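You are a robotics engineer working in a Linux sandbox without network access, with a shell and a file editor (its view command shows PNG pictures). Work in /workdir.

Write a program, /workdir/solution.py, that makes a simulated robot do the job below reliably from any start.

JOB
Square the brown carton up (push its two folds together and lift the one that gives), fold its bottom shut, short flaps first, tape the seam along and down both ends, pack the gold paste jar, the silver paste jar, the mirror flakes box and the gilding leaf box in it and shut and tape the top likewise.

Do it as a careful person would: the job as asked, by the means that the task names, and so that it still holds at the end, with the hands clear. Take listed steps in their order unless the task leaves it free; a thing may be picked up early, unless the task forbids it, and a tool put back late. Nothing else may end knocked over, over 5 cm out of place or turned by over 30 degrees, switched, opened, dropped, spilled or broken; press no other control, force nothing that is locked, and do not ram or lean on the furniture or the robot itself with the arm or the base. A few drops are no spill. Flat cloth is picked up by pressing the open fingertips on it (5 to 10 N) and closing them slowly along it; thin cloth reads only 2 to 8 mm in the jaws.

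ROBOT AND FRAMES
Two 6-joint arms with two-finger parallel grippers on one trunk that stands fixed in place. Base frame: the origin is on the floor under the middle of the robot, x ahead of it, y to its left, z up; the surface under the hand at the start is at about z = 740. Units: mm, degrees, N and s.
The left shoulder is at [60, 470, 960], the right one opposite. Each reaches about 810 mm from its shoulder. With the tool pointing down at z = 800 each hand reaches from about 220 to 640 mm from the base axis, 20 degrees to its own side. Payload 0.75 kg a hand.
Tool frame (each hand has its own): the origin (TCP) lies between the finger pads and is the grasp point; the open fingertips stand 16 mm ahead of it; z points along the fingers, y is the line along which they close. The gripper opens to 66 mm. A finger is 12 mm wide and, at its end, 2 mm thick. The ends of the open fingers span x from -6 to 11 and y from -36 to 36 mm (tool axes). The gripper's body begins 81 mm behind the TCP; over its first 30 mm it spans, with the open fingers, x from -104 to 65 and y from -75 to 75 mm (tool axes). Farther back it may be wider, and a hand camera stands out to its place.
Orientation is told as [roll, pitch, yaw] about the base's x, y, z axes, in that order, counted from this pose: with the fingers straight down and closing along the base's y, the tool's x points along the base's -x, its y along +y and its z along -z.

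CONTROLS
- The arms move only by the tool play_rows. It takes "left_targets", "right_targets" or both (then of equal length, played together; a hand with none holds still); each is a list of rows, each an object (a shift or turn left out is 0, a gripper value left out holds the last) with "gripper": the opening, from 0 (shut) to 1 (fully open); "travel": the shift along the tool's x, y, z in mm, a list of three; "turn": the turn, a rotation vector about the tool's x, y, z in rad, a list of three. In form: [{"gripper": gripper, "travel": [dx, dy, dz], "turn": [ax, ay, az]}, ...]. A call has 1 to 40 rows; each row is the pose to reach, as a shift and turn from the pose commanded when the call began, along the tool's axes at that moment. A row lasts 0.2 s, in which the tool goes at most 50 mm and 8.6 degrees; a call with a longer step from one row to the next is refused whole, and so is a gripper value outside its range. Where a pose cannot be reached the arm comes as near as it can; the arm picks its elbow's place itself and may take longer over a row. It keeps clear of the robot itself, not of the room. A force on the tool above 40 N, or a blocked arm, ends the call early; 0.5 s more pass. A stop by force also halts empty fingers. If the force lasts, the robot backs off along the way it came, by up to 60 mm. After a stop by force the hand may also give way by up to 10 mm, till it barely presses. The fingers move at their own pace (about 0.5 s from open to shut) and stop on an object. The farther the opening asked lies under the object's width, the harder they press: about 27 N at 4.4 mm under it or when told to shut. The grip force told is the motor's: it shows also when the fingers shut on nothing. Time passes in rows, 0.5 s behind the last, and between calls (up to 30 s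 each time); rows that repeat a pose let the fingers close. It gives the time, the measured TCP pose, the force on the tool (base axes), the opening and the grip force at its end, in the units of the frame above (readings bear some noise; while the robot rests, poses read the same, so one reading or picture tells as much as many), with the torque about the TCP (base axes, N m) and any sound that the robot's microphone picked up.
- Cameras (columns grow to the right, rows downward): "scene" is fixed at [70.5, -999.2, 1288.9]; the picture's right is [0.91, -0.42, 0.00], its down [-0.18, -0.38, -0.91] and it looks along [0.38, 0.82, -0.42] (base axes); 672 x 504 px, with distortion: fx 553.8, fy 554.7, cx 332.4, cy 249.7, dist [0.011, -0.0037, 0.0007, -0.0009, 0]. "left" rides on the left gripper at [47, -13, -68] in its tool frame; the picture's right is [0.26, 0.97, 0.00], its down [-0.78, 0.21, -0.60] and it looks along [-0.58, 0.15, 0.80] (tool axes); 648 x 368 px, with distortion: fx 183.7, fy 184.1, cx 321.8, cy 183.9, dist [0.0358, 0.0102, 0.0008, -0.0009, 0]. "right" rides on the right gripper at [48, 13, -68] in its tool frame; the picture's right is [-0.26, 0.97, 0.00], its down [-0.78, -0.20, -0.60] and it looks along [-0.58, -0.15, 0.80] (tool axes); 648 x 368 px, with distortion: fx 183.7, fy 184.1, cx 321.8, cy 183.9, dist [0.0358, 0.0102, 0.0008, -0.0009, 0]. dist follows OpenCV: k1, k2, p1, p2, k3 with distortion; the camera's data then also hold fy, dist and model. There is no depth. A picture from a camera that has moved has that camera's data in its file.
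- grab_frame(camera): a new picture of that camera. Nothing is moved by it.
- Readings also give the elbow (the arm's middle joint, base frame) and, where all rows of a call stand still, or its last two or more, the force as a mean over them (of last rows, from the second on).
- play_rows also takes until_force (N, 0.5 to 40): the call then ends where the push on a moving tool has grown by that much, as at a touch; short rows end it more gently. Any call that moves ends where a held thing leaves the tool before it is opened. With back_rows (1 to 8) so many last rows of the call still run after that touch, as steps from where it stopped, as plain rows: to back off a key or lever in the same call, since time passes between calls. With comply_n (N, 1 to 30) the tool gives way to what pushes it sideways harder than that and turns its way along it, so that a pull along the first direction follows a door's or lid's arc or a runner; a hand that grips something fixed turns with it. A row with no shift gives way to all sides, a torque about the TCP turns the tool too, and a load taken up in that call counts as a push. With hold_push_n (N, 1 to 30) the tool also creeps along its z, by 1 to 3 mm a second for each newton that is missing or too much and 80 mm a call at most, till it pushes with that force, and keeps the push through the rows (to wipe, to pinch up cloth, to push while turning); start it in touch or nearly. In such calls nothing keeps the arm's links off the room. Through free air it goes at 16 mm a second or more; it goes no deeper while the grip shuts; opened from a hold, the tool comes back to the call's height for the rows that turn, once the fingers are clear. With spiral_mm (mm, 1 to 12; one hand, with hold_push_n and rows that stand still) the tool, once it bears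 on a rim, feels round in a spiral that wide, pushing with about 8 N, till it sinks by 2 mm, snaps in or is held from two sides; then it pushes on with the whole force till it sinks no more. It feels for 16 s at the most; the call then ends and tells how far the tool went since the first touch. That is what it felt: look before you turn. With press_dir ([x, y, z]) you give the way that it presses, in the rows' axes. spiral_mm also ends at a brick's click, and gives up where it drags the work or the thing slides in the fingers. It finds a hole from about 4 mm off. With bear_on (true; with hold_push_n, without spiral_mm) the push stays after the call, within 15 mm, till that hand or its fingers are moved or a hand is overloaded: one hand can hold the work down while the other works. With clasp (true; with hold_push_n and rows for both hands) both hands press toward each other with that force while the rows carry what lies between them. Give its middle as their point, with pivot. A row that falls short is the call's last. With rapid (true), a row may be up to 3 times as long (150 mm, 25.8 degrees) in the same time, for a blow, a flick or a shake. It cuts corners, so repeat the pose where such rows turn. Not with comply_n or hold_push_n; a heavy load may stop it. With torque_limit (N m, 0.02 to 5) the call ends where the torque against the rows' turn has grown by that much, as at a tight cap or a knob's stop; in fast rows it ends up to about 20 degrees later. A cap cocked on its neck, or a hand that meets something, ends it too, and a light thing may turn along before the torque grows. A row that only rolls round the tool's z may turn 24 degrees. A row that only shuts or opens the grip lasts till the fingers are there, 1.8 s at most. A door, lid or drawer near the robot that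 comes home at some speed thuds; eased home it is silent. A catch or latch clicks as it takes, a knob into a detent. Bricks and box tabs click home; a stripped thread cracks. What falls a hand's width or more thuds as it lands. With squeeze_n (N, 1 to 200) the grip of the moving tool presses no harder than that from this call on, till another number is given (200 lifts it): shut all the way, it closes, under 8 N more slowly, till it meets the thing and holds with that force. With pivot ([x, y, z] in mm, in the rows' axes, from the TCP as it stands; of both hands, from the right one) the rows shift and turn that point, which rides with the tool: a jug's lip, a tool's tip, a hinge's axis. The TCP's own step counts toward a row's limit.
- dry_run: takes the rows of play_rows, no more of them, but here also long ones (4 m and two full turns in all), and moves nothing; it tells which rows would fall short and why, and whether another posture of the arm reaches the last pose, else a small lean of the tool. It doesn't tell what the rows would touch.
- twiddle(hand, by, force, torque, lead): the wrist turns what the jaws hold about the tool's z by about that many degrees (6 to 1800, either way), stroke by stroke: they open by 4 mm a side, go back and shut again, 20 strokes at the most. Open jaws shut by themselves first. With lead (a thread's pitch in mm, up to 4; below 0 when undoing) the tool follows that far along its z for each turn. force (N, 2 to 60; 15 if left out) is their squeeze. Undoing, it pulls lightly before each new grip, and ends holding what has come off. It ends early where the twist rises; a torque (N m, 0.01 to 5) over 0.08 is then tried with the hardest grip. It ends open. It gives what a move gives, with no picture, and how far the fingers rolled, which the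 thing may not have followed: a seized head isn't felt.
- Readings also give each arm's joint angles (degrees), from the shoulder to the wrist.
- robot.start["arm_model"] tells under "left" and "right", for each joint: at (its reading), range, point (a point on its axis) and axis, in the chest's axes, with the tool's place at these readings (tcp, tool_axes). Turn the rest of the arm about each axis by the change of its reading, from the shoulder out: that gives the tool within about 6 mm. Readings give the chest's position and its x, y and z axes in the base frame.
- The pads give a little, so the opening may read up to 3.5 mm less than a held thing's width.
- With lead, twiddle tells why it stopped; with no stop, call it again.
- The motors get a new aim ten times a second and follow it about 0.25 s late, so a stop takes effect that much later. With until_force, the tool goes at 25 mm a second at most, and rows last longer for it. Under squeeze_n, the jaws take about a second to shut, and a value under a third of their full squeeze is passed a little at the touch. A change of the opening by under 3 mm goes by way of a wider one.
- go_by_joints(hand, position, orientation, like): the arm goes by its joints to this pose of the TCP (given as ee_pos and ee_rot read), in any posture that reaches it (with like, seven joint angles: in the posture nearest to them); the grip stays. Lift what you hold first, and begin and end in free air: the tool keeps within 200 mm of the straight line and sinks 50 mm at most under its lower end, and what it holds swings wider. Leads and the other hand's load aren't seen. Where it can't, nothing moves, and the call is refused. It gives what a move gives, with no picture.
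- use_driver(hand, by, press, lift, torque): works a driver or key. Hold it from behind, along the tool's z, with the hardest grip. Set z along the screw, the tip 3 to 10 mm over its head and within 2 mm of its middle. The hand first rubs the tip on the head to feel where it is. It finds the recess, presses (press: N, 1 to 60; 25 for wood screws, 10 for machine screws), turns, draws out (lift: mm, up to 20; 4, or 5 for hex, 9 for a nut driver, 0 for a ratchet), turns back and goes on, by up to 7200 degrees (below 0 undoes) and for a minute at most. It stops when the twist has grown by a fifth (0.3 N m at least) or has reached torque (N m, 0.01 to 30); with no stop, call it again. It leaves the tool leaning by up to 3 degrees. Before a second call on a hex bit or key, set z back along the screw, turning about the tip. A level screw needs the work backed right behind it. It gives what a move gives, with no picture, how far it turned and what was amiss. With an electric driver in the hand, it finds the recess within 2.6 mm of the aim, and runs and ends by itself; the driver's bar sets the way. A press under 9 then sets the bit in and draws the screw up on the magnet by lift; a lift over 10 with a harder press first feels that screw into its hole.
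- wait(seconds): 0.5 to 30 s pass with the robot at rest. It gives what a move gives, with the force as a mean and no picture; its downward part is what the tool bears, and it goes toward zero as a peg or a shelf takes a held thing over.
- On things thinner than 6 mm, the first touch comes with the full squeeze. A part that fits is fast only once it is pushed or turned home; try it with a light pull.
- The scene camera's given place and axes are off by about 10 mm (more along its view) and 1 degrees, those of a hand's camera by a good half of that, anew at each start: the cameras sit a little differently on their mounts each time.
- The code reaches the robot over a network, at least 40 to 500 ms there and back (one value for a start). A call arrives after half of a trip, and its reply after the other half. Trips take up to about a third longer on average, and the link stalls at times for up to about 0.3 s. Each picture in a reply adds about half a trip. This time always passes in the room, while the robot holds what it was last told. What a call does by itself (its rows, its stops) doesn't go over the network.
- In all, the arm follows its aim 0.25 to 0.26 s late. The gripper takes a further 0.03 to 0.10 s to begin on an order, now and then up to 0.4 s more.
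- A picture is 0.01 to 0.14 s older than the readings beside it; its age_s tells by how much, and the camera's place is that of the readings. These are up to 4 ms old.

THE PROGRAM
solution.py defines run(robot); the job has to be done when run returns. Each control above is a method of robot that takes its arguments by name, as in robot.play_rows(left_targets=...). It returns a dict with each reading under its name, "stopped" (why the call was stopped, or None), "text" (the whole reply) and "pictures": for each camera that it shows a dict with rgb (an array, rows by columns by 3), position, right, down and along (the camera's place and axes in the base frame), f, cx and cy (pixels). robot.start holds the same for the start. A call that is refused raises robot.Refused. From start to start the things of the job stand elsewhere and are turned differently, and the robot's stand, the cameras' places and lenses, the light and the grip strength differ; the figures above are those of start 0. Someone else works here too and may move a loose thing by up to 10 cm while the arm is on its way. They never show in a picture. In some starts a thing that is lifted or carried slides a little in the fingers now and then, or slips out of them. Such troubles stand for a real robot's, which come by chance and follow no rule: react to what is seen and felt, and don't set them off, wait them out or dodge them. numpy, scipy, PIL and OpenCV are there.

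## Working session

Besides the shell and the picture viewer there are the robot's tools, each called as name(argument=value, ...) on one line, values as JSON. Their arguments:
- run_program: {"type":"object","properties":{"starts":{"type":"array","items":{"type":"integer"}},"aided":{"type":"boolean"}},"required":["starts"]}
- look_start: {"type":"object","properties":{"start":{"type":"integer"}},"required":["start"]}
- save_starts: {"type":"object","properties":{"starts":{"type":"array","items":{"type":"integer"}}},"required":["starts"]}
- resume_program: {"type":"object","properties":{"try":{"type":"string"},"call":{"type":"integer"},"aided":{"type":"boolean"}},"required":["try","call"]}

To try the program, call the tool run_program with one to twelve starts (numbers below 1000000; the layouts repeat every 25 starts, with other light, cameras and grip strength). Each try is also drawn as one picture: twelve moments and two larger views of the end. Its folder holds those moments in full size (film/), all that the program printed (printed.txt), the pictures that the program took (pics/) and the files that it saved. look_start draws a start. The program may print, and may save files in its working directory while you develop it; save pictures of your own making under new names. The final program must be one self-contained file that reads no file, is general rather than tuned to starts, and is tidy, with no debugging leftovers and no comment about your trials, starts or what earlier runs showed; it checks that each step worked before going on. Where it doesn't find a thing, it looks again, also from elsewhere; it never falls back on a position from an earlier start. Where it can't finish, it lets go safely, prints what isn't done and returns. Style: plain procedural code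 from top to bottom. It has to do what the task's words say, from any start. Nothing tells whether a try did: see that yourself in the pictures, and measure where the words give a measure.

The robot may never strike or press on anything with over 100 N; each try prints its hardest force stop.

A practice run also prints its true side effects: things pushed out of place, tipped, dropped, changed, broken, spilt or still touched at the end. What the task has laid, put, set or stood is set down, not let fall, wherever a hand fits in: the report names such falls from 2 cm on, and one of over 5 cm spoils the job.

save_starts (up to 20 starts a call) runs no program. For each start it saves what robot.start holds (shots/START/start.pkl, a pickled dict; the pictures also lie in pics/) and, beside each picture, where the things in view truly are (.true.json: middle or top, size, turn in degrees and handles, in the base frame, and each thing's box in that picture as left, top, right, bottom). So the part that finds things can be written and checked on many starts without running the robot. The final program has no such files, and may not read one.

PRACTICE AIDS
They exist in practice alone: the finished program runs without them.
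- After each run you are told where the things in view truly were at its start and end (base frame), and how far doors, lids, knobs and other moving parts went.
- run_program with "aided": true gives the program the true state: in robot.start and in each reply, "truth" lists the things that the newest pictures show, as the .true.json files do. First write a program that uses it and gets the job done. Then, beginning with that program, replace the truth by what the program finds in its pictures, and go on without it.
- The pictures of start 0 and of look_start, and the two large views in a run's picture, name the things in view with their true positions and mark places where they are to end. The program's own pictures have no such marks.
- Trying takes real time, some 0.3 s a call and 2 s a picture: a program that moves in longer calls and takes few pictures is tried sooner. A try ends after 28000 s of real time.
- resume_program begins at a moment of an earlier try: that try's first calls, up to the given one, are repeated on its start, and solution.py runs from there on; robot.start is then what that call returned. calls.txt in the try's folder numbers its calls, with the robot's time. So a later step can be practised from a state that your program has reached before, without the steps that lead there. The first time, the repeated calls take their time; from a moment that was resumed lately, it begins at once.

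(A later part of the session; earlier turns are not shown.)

```bash
cd /workdir/dev && cat box.py
```

```text
FINGERS = np.array([(x * (5.5 + 22.5 * t) - 3.5 * t, y * (2 + 26 * t), -61 * t) for t in np.linspace(0, 1, 31) for x in (-1, 1) for y in (-1, 1)])


def rim(at=None):
    """The middle of the standing carton's upper rim, and its axes: x along the seam, away from the robot."""
    at = S["at"] if at is None else at
    return vec(at[0], at[1], TABLE + (161.8 if S["stance"] == "on its flaps" else 92.8)), rot(Z, at[2])


def on_flap(hinge, out, R, angle, radius, gap):
    """Shut fingers on the outside of a flap that is bent by angle, and the push that it takes there; in the rim's axes."""
    c, s = cs(angle)
    along, normal, points = Z * c - out * s, out * c + Z * s, FINGERS @ R.T
    lift = 1 + gap - (points @ normal)[points @ along + radius <= FLAP].min()
    return tip(hinge + radius * along + lift * normal, R), -normal * ramp(angle, 10, 90)


def short_flap(hand, angle, gap=0):
    tilt = (2, np.interp(angle, [0, 90, 130], [-38, -30, -21]), 50) if hand == "left" else (26, -8, 67)
    return on_flap(vec(101.7 * SIDE[hand], 13 if hand == "left" else 42, -3.9), SIDE[hand] * X, slant(np.eye(3), *tilt), angle, 38 + gap, gap)


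def long_flap(hand, angle, gap=0):
    u = np.interp(angle, [55, 70], [35, 20]) if hand == "right" else -20
    return on_flap(vec(u, -71.7 * SIDE[hand], 0), -SIDE[hand] * Y, slant(np.eye(3), 45 * SIDE[hand], -10, 90 * SIDE[hand]),
                   angle, np.interp(angle, [-40, -15, 55], [50, 62, 48]), gap)


def at_flaps(flap, hands, angle, gap=0, lift=0, aside=0):
    return {h: compose(rim(), nudge(flap(h, angle, gap)[0], vec(0, -SIDE[h] * aside, lift, 0, 0, 0))) for h in hands}


def fold(flap, hands, a, b, force=0, step=7):
    angles = np.linspace(a, b, abs(b - a) // step + 2)[1:]
    play({h: solve(h, [compose(rim(), flap(h, angle)[0]) for angle in angles]) for h in hands},
         push={h: force * rim()[1] @ flap(h, b)[1] for h in hands})


def pause(seconds):
    S["last"] = S["robot"].wait(seconds=seconds)


def lift_off(hands, mm):
    move({h: up(aim(h), mm) for h in hands}, push={h: 0 * Z for h in hands})


def clasp(angle, at, gap=0, lift=0):
    """The open hands on the long walls of the carton, which is turned end over end by angle from standing bottom up."""
    T = rot(Y, angle)
    low = min((T @ vec(x, 0, z))[2] for x in (-104, 104) for z in (-92, 73.3))
    c, s = cs(np.interp(angle, [0, 180], [22, -37]))
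    return {h: compose((vec(at[0], at[1], TABLE - low + lift), rot(Z, at[2])),
                       tip(-SIDE[h] * (73.4 + gap + 5.5 * abs(s)) * Y, T @ frame(vec(0, SIDE[h] * c, -s), -SIDE[h] * X))) for h in BOTH}


def squeeze(at, force):
    return {h: force * SIDE[h] * rot(Z, at[2])[:, 1] for h in BOTH}


def take_carton(hands, force):
    approach_carton(lambda: hands(S["at"], 40, 40), OPEN)
    move(hands(S["at"], 10))
    settle(*BOTH)
    move(hands(S["at"]), mm=3)
    hold(BOTH, 3, push=squeeze(S["at"], force))


def leave_carton(hands):
    move(hands(WORK, 20), mm=5, push=squeeze(WORK, 0))
    move(hands(WORK, 60, 130))
    find_carton()


def flanks(ways, at, gap=0, lift=0):
    """The open hands on the standing carton's long walls; a way is a place along the wall, a pitch and which side is up."""
    def flank(out, u, pitch, side):
        c, s = cs(pitch)
        return tip(vec(u, out * (73.4 + gap + 5.5 * s), lift - 45), frame(vec(0, -out * c, -s), -out * side * X))
    return {h: compose(rim(at), flank(-SIDE[h], *way)) for h, way in ways.items()}


def can_slide(hand, way):
    places = [(S["at"], 40, 40), *[(at,) for at in np.linspace(S["at"][:3], WORK, 9)], (WORK, 30, 40), (WORK, 45, 85), (WORK, 60, 130)]
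    path = trace(hand, [flanks({hand: way}, *place)[hand] for place in places])
    return bool(path) and ease(path) > 2 and min(clearance(hand, path, things("carton") + [STAND, TABLE_TOP]),
                                                 clearance(hand, path[1:2], S["carton"], first=12)) > 0


def bring_back():
    """Keep the work place clear, and slide the standing carton there if it has strayed."""
    force = 4 + 1.5 * len(S["packed"])
    keep_room()
    for u in 0, 0, 40, -40:
        if np.linalg.norm(S["at"][:2] - WORK[:2]) < 20 and abs(S["at"][2] - WORK[2]) < 11:
            return
        make_room(WORK_ZONE + [zone(S["at"], -118, 118, 88)], [])
        ways = {h: next((way for way in product([u], (37, 22, 50, 62), (1, -1)) if can_slide(h, way)), None) for h in BOTH}
        if all(ways.values()):
            take_carton(partial(flanks, ways), force)
            move(flanks(ways, WORK), mm=6, deg=2, push=squeeze(WORK, force))
            set_carton(S["stance"], np.r_[WORK, S["at"][3:]])
            leave_carton(partial(flanks, ways))


def raise_long():
    """Bring the splayed long flaps upright again, out of the hands' way."""
    angle = int(S["at"][6:].min())
    approach_carton(lambda: at_flaps(long_flap, BOTH, angle, 0, 70, 45), SHUT)
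    move(at_flaps(long_flap, BOTH, angle, 0, 0, 45))
    move(at_flaps(long_flap, BOTH, angle), mm=8)
    fold(long_flap, BOTH, angle, 15)
    fold(long_flap, BOTH, 15, -30, 0, 12)
    lift_off(BOTH, 70)
    set_bends(0, -6)
    find_carton()


def fold_short():
    """Fold both short flaps well past level, since they spring back."""
    approach_carton(lambda: at_flaps(short_flap, BOTH, -8, 14, 15, 45), SHUT)
    move(at_flaps(short_flap, BOTH, -8, 4), mm=15)
    fold(short_flap, BOTH, -8, 80, 4)
    fold(short_flap, BOTH, 80, 130, 6)
    pause(3)
    fold(short_flap, BOTH, 130, 55, 0, 12)
    lift_off(BOTH, 65)
    set_bends(75, S["at"][6:].mean())
    find_carton()
    if S["at"][4:6].min() < 55:
        raise Trouble("the short flaps didn't fold")


def crease_short(end):
    """In the empty carton: pinch a short flap toward its wall, so that it stays level by itself. The jaws open bit by
    bit as they rise, or the flap's spring would wedge the carton between them."""
    def pinch(z):
        return {"right": compose(rim(), tip(vec(90.4 * end, 46, z - 3.9), slant(np.eye(3), 29, 0, 90)))}
    approach_carton(lambda: {"left": REST["left"], **pinch(45)}, {"right": 0.7})
    settle("right", within=2.5)
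    move(pinch(-40), mm=9)
    jaws("right", 0.39)
    pause(2)
    for z, opening in (-29, 0.54), (-16, 0.71), (-3, 0.88), (45, 1):
        move(pinch(z), mm=14, grip={"right": opening})


def hold_short_and_fold_long():
    """In the full carton: hold the short flaps down while the first long flap folds over them, then fold the second."""
    def holder(z):
        return {"left": compose(rim(), tip(vec(0, 25, z - 3.9), slant(np.eye(3), -8, 0, 90)))}
    approach_carton(lambda: {**at_flaps(long_flap, ["right"], -25, 10, 50), **holder(95)}, {"left": 1, "right": 0})
    move({**at_flaps(long_flap, ["right"], -25, 6), **holder(40)}, mm=20)
    settle("left")
    move(holder(-15), mm=5, push={"left": -3 * Z})
    fold(long_flap, ["right"], -25, 62, 5)
    move(holder(30), mm=12, push={"left": 0 * Z})
    move(holder(95))
    fold(long_flap, ["right"], 62, 70, 5)
    set_carton(S["stance"], np.r_[S["at"][:4], 88, 88, 70, S["at"][7]])
    travel(at_flaps(long_flap, ["left"], -25, 16, 50), SHUT)
    move(at_flaps(long_flap, ["left"], -25, 12))
    fold(long_flap, ["left"], -25, 70, 4)


def shut_flaps():
    if S["at"][6:].min() < -25:
        raise_long()
    bring_back()
    still_open = S["at"][6:].max() < 30
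    if still_open:
        fold_short()
    if still_open and S["packed"]:
        hold_short_and_fold_long()
    else:
        if still_open:
            for end in 1, -1:
                crease_short(end)
            set_bends(88, 0)
            find_carton()
        approach_carton(lambda: at_flaps(long_flap, BOTH, -12, 10, 50), SHUT)
        move(at_flaps(long_flap, BOTH, -12, 4), mm=20)
        fold(long_flap, BOTH, -12, 70, 5)
    fold(long_flap, BOTH, 70, 90, 11, 4)
    pause(5)
    proud = max(tool(h)[0][2] - aim(h)[0][2] for h in BOTH)
    fold(long_flap, BOTH, 90, 25, 0, 10)
    lift_off(BOTH, 50)
    set_bends(88, 45)
    find_carton()
    if proud > 10 or S["at"][6:].min() < 30:
        raise Trouble("the flaps didn't fold down")


GUN_HOLD = tip(GUN_GRIP - 24 * Z, frame(vec(cs(39)[1], 0, -cs(39)[0]), -Y))
GUN_HELD = compose(inverse(GUN_HOLD), compose((GUN_GRIP - 24 * Z, rot(Y, 8)), (24 * Z - GUN_GRIP, np.eye(3))))
GUN_READY = compose((vec(365, -335, 1020), rot(Z, -19) @ rot(Y, 72) @ rot(X, 90)), inverse(GUN_HELD))
# Where tape isn't heard to take on an end wall, the next stroke goes so much farther to the side and presses so hard.
STROKES = [(0, 8), (0, 9.5), (11, 9), (-22, 9), (11, 11)]


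def gun_in_hand(shift, turn):
    """The gun's pose in the tool's frame, sagging under its weight, if it has slid and turned so much in the fingers."""
    R = rot(turn, 1)
    return compose(GUN_HELD, (GUN_GRIP + shift - R @ GUN_GRIP, R))


def check_gun(*cameras):
    """See how the gun sits in the fingers, from the roll, the roller and the tape between them. Its sag partly rights
    itself once the roller presses on the carton."""
    def shape(x):
        G = compose(hand, gun_in_hand(x[:3], x[3:]))
        band = G[0] + np.array([(*end, z) for end in ((70, 51), (149, -43)) for z in (-24, 24)]) @ G[1].T
        return [gun_parts(G)[1], ("roll", drum(block(G, ROLLER, (11, 11, 24)))), ("roll", band), ("other", gun_parts(G)[0][1])]
    views, hand = [dict(view, held=dict.fromkeys(SIDE, NOTHING)) for view in look(*cameras)], tool("right")
    x, share = max((fit(shape, vec(0, 0, z, 0, 0, 0), vec(5, 2, 5, 2, 3, 3), views, 7) for z in (0, -28)), key=lambda f: f[1] + f[0][2] / 200)
    if share > 0.4:
        S["slid"], S["roller"] = x[:3] * X, (x[:3] + (rot(x[3:], 1) - np.eye(3)) @ (ROLLER - GUN_GRIP)) * (1, 0, 0.72)
    if width("right") < 17 or share > 0.4 and np.linalg.norm(x[:3]) > 22:
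        S["slid"] = x[:3]
        raise Trouble("the tape gun has slid in the fingers")


def find_gun(views):
    S["gun"] = find("tape gun", S["gun"], fit_gun, spot_gun, views)


def gun_grasp(at, off=0):
    """The hand on the gun's handle or so far off it, if it can get there; a little askew where the wrist needs it, which
    the jaws put right by turning the gun."""
    for skew in 0, 4, -4, 8, -8, 12, -12:
        *poses, pose = [compose(gun_on_table(at), tip(GUN_GRIP + (z - 24) * Z, rot(Z, skew) @ GUN_HOLD[1])) for z in (*range(0, 61, 10), off)]
        path = trace("right", poses)
        if path and ease(path) > 4 and (S["holds"]["right"] or min(clearance("right", path, things("gun") + [STAND], 53),
                                                                   clearance("right", path, [TABLE_TOP], first=12)) > -5):
            return pose
    return None


def tip_gun():
    """Push the gun, which stands on edge, over onto its side plate."""
    p, R = gun_on_table(S["gun"])
    for lean, heading in product((-15, 0, -30, 15), range(0, 360, 30)):
        poses = [tip(p + R @ (GUN_HUB + z * Z) + 30 * Z, slant(rot(Z, S["gun"][2]), -lean, 0, heading)) for z in (58, 30, 0, -24)]
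        path = trace("right", [up(poses[0], 90), up(poses[0], 45), *poses, up(poses[-1], 60)])
        if path and ease(path) > 4 and min(clearance("right", path[:3], things(), 0), clearance("right", path, things("gun") + [STAND], 0)) > 8:
            travel({"right": up(poses[0], 90)}, {"right": 0})
            move({"right": poses[0]}, mm=15)
            move({"right": poses[-1]}, mm=4)
            return lift_off(["right"], 60)
    raise Trouble("I can't right the fallen tape gun")


def plan_slew():
    """The hand's poses on the handle, from above, that draw and turn the lying gun to where it can be taken; and that place."""
    at, boxes = S["gun"], things("gun")
    hub = gun_boxes(gun_on_table(at))[1][0]
    for turn, dx, dy in sorted(product(range(-270, 271, 30), range(-150, 151, 50), range(-150, 151, 50)), key=lambda way: np.abs(way).sum()):
        shifts = np.linspace(0 * X, vec(dx, dy, turn), 25)
        places = [np.r_[(hub + shift - rot(Z, at[2] + shift[2]) @ GUN_HUB)[:2], at[2] + shift[2], 0] for shift in shifts]
        if lookup(S["room"], cell_of(hub + shifts[-1])) < 70 or not all(gun_grasp(places[-1] + (0, 0, off, 0)) for off in (-15, 0, 15)):
            continue
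        rims = np.array([np.vstack([drum(box)[::4] for box in gun_boxes(gun_on_table(place))]) for place in places])
        gaps = np.min([plan_gap(rims, on_table(boxes)), lookup(S["clutter"], cell_of(rims))], (0, 2))
        if gaps[1:].min() < min(gaps[0], 10) - 1 or gaps[-1] < 10:
            continue
        for lean, side in product((90, 65, 115, 50, 130), (-1, 1)):
            poses = [compose(gun_on_table(place), tip(GUN_GRIP - 12 * Z, frame(vec(cs(lean)[0], 0, -cs(lean)[1]), side * Y))) for place in places]
            path = trace("right", [up(poses[0], 60), *poses, up(poses[-1], 60)])
            if path and ease(path) > 2 and clearance("right", path, boxes + [STAND], 53) > 5:
                return poses, places[-1]
    raise Trouble("I can't reach the tape gun")


def slew_gun():
    poses, to = plan_slew()
    travel({"right": up(poses[0], 60)}, {"right": 0.8})
    settle("right", within=3)
    move({"right": poses[0]}, mm=8)
    if 17 < jaws("right", 0) < 27:
        play({"right": solve("right", [between(a, b, t) for a, b in zip(poses, poses[1:]) for t in (0.5, 1)])})
        S["gun"] = to
    jaws("right", 0.8)
    lift_off(["right"], 60)


def reach_for_gun():
    """Bring the open jaws round the handle. Gives False if the gun had to be put right first or has been moved meanwhile."""
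    if not gun_grasp(S["gun"]):
        find_gun([])
    if not gun_grasp(S["gun"]):
        (tip_gun if S["gun"][3] else slew_gun)()
        find_gun([])
        return False
    travel({"right": gun_grasp(S["gun"], 62)}, {"right": 0.8})
    for off, nearer in (62, 48), (48, 34):
        find_gun(look("right"))
        pose = gun_grasp(S["gun"], off)
        if not pose or steps(aim("right"), pose, 10, 9) > 1:
            return False
        move({"right": gun_grasp(S["gun"], nearer)}, mm=15)
        settle("right", within=3)
    for off, mm in (10, 8), (0, 4):
        move({"right": gun_grasp(S["gun"], off)}, mm=mm)
        if steps(tool("right"), aim("right"), 11, 9) > 1:
            raise Trouble("the fingers met something on their way to the tape gun")
        settle("right")
    return True


def take_gun():
    if not any(reach_for_gun() for _ in range(7)):
        raise Trouble("I can't get at the tape gun")
    if not 17 < jaws("right", 0) < 27:
        jaws("right", 0.8)
        raise Trouble("I didn't get hold of the tape gun")
    S.setdefault("gun's place", S["gun"] * (1, 1, 1, 0))
    S["holds"]["right"], S["slid"], S["roller"] = "gun", np.zeros(3), np.zeros(3)
    p, R = GUN_HELD
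    S["load"]["right"], S["point"]["right"] = (0.45, p + 20 * R[:, 0]), p + R @ ROLLER
    S["held"]["right"] = np.array([np.r_[p + R @ vec(x, y, 0), r] for x, y, r in ((-135, -17, 22), (36, 8, 58), (125, -40, 36))])
    move({"right": up(aim("right"), 50)}, mm=7)
    check_gun("right", "scene")
    if S["gun"][3]:
        raise Trouble("the fallen tape gun has to be laid down and taken anew")


def put_gun_back():
    at = S["gun's place"]
    if width("right") > 12:
        pose = nudge(gun_grasp(at), np.r_[2 * Z - rot(Z, at[2]) @ S["slid"], 0, 0, 0])
        if aim("right")[0][2] > TABLE + 220:
            travel({"right": GUN_READY})
        travel({"right": up(pose, 62)})
        move({"right": up(pose, 35)}, mm=8)
        S["load"]["right"] = 0.2, S["load"]["right"][1]
        move({"right": pose}, mm=5)
    else:
        p, R = compose(aim("right"), GUN_HELD)
        at = vec(p[0], p[1], np.degrees(np.arctan2(R[1, 0], R[0, 0])), 0)
    S["gun"], S["holds"]["right"], S["held"]["right"] = at, None, NOTHING
    S["load"]["right"], S["point"]["right"] = (0.0, np.zeros(3)), np.zeros(3)
    jaws("right", 0.8)
    lift_off(["right"], 62)
    find_gun(look("right"))


def roller_at(x, z, pitch, slack=0, aside=0):
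    """The right hand's goal that puts the gun's roller at x along the seam and z over it. pitch is the gun's, and slack
    is how far it has turned in the fingers under the push."""
    c, s = cs(pitch)
    R = rot(Z, -x / 60) @ np.column_stack([vec(-c, 0, s), vec(-s, 0, -c), -Y])
    gun = vec(x, -aside, z + BOARD) - R @ ROLLER, R
    return {"right": compose(rim(), compose(gun, inverse(gun_in_hand(S["roller"], slack * Z))))}


def holding(spot, z):
    """The left hand's goal on the shut flaps: open across the seam, or shut beside it."""
    if spot == "across":
        return {"left": compose(rim(), tip(vec(-30, 0, z + BOARD), frame(vec(cs(50)[1], 0, -cs(50)[0]), Y), (9, 0, 16)))}
    return {"left": tip(rim()[0] + rim()[1] @ vec(0, 58, z + BOARD), frame(vec(0, -cs(62)[1], -cs(62)[0]), X), (9, 0, 16))}


def roll(x, z, pitch, slack, along=0, down=0, mm=5):
    """Roll on with this push, which the left hand meets. Gives what was heard: tape rips off the roll as it takes."""
    F = rim()[1]
    move({"left": aim("left"), **roller_at(x, z, pitch, slack)}, mm=mm, deg=3,
         push={"left": F @ vec(-0.7 * along, 0, -22), "right": F @ vec(along, 0, -down)})
    if "snap" in S["heard"] and z > -10:
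        raise Trouble("the tape tore off early")
    if down and x > 0 and tool("right")[0][2] < aim("right")[0][2] - 11:
        raise Trouble("the roller slid off the carton's edge")
    return S["heard"]


def stroke(x, heights, pitch, aside, force):
    """Set the roller on an end wall and roll it through these heights."""
    end = np.sign(x)
    S["roller"] = S["roller"] + aside * Z
    roll(x + 15 * end, heights[0], pitch + 5 * end, 0, mm=9)
    roll(x + 6 * end, heights[0], pitch + 5 * end, 0)
    return roll(x, heights[0], pitch, 6 * end, -2 * end, mm=4) + "".join(roll(x, z, pitch, 6 * end, -force * end) for z in heights)


def tape_far_end():
    for aside, force in STROKES:
        low = stroke(114, (-40, -24), -103, aside, force).count("rip")
        high = roll(114, -3, -103, 6, -force).count("rip")
        if low == 1 and not high:
            high = roll(114, 8, -103, 6, -force).count("rip")
        if low + high > 1:
            return
    raise Trouble("the tape didn't stick to the carton's far end")


def tape_near_end():
    heard = ""
    for way in STROKES:
        if heard.count("rip") < 2:
            heard += stroke(-115, (-27, -33) if "rip" in heard else (-16, -26, -35), -144, *way)
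    if "rip" not in heard.split("snap")[0]:
        raise Trouble("the tape didn't stick to the carton's near end")


def lay_tape():
    """The left hand holds the flaps down while the gun rolls up the far end, along the seam and down the near end, and cuts.
    The gun's side plate would catch on the near wall's edge, so the roller passes that at a distance."""
    travel({"right": GUN_READY})
    approach_carton(lambda: {**holding("across", 85), **roller_at(90, 60, -108, aside=100)}, {"left": 1})
    settle("left")
    move(holding("across", 2), mm=6, push={"left": -8 * Z})
    move(holding("across", -1), mm=1, push={"left": -22 * Z})
    roll(95, 40, -108, 0, mm=15)
    check_gun(*BOTH)
    roll(128, 25, -108, 0, mm=12)
    tape_far_end()
    roll(109, 30, -104, 5, -3, mm=3)
    roll(80, 30, -105, 2)
    roll(77, 11, -105, 2, down=10, mm=2)
    roll(38, 11, -105, 3, down=10)
    move(holding("across", 40), mm=10, push={"left": 0 * Z})
    set_bends(90, 90)
    travel(holding("beside", 35), {"left": 0})
    x, share = fit_carton(S["stance"], S["at"], look(*BOTH, "scene"))
    if share > 0.4 and steps(rim(x), rim(), 9, 5) > 1:
        set_carton(S["stance"], np.r_[x[:3], S["at"][3:]])
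    move(holding("beside", -1), mm=4, push={"left": -22 * Z})
    S["roller"] = S["roller"] + 2 * Z
    if "rip" not in roll(-76, 11, -105, 3, down=10, mm=6):
        raise Trouble("the tape didn't stick to the seam")
    roll(-86, 11, -140, 6, down=9, mm=10)
    roll(-96, 11, -140, 6, down=8)
    roll(-98, 14, -140, 0)
    roll(-128, 10, -145, 0)
    tape_near_end()
    for pitch in -135, -128, -120, -112, -104:
        move(roller_at(-116 - 0.3 * max(0, pitch + 132), -31, pitch, -6), mm=10, deg=3, push={"right": 6 * rim()[1][:, 0]})
        if "snap" in S["heard"]:
            break
    else:
        raise Trouble("the tape wasn't cut")
    move({"left": aim("left"), **roller_at(-145, -33, -125, -3)}, mm=8, push={"left": -10 * Z, "right": 0 * Z})
    move(roller_at(-140, 60, -100))
    lift_off(["left"], 40)
    travel({"left": REST["left"]})


def tape_seam():
    if S.get("taped") != S["stance"]:
        bring_back()
        take_gun()
        lay_tape()
        S["taped"] = S["stance"]
        put_gun_back()
    find_carton()
    if S["at"][6:].min() < 72:
        S["taped"] = None
        raise Trouble("the tape doesn't hold the flaps")
    if steps(gun_on_table(S["gun"]), gun_on_table(S["gun's place"]), 30, 20) > 1:
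        take_gun()
        put_gun_back()


def turn_over():
    """Clasp the long walls between the open hands and turn the carton end over end onto its taped bottom."""
    def turned(angle):
        place = start[:2] + (WORK[:2] - start[:2]) * ramp(angle, 0, 120)
        return clasp(angle, np.r_[place, np.interp(angle, [0, 70, 140, 180], [start[2], -8, -8, WORK[2]])], 0, 42)
    if S["stance"] == "upright":
        return
    take_carton(partial(clasp, 0), 12)
    start, end = S["at"], np.r_[WORK, 90, 0, 0, 0, 0]
    S["maybe"] = [("upright", end), ("on its flaps", start)]
    move(turned(0), mm=5)
    play({h: solve(h, [turned(a)[h] for a in range(0, 181, 4)]) for h in BOTH}, push=squeeze(WORK, 12))
    move(clasp(180, WORK), mm=3)
    set_carton("upright", end)
    leave_carton(partial(clasp, 180))
    if S["stance"] != "upright":
        raise Trouble("the carton didn't turn over")


def splay():
    """Bend the long top flaps outward, so that the hands get in."""
    def flaps(angle, lift=0):
        c, s = cs(angle)
        return {h: compose(rim(), tip(vec(0, -SIDE[h] * (70 + 48 * s), 48 * c + lift), slant(np.eye(3), 15 * SIDE[h], 0, 0), (3.5, 33 * SIDE[h], 16)))
                for h in BOTH}
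    if S["at"][6:].min() > -25:
        bring_back()
    approach_carton(lambda: flaps(-25, 60), OPEN)
    move(flaps(-25), mm=15)
    play({h: solve(h, [flaps(a)[h] for a in range(-19, 101, 7)]) for h in BOTH})
    pause(2)
    play({h: solve(h, [flaps(a)[h] for a in range(88, 39, -12)]) for h in BOTH})
    lift_off(BOTH, 90)
    set_bends(0, -54)
    find_carton()
    if S["at"][6:].max() > -35:
        raise Trouble("the top flaps don't stay open")


def pack(name):
    """Set an item in the middle of the carton and push it to its end: the heavy jars side by side at the far end, since
    the near one may overhang the table, and the boxes before them."""
    def plan():
        bring_in_reach(name)
        if not any(grasps(name, S["items"][name], things(name), True)) and parking(name, S["items"][name], WORK_ZONE, []):
            put_aside(name, WORK_ZONE, [])
        for upright in True, False:
            for way in grasps(name, S["items"][name], things(name), upright):
                return way, None
        raise Trouble(f"I can't get at the {name}")

    def inside(u, z):
        hand, w, lean = S["packed"][name]
        return {hand: compose((rim()[0] * (1, 1, 0), rim()[1]), tip(vec(u, w * (z < 100), TABLE + S["size"][name][2] - 9 + z),
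                                                                    slant(np.eye(3), SIDE[hand] * (lean if z < 100 else 18), 0, 90 * SIDE[hand])))}
    end = 1 if "jar" in name else -int(name != list(ITEMS)[-1])
    if name in S["items"]:
        hand, _ = take_item(name, plan)
        w, lean = (15, 14) if "box" in name else (36, 18)
        if "jar" in name and any(other != name and place[1] * SIDE[hand] > 0 for other, place in S["packed"].items()):
            w, lean = -21, np.interp(stretch(hand, rim()[0]), [575, 640], [0, 20])
        for more in 0, 3, 6, 9, 12:
            S["packed"][name] = hand, w * SIDE[hand], lean + more
            path = trace(hand, [inside(u, 0)[hand] for u in (-19, 19)])
            if path and ease(path) > 2:
                break
        travel(inside(0, 165))
        settle(hand, within=3)
        move(inside(0, 25), mm=20)
        settle(hand, within=2.5)
        move(inside(19 * end, 22), mm=8)
        let_go(hand, inside(19 * end, 0)[hand])
        move(inside(19 * end, 28), mm=12)
    else:
        hand = S["packed"][name][0]
        travel({OTHER[hand]: REST[OTHER[hand]], **inside(0, 165)})
        move(inside(0, 30), mm=20)
    if end:
        move(inside(-18 * end, 28), mm=15, grip={hand: 0})
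        move(inside(-18 * end, 0), mm=12)
        move(inside(18 * end, 0), mm=6)
        move(inside(3 * end, 0))
        for opening in 0.6, 0.8, 1, 0.5:
            jaws(hand, opening)
    move(inside(0, 30))
    move(inside(0, 165))
    find_carton()


STEPS = [("look the table over", survey), ("square the carton up", square_up), ("stand it bottom up", stand_up),
         ("fold the bottom shut", shut_flaps), ("tape the bottom", tape_seam), ("turn it over", turn_over), ("open the top", splay),
         *[("pack the " + name, partial(pack, name)) for name in ITEMS], ("fold the top shut", shut_flaps), ("tape the top", tape_seam)]
```

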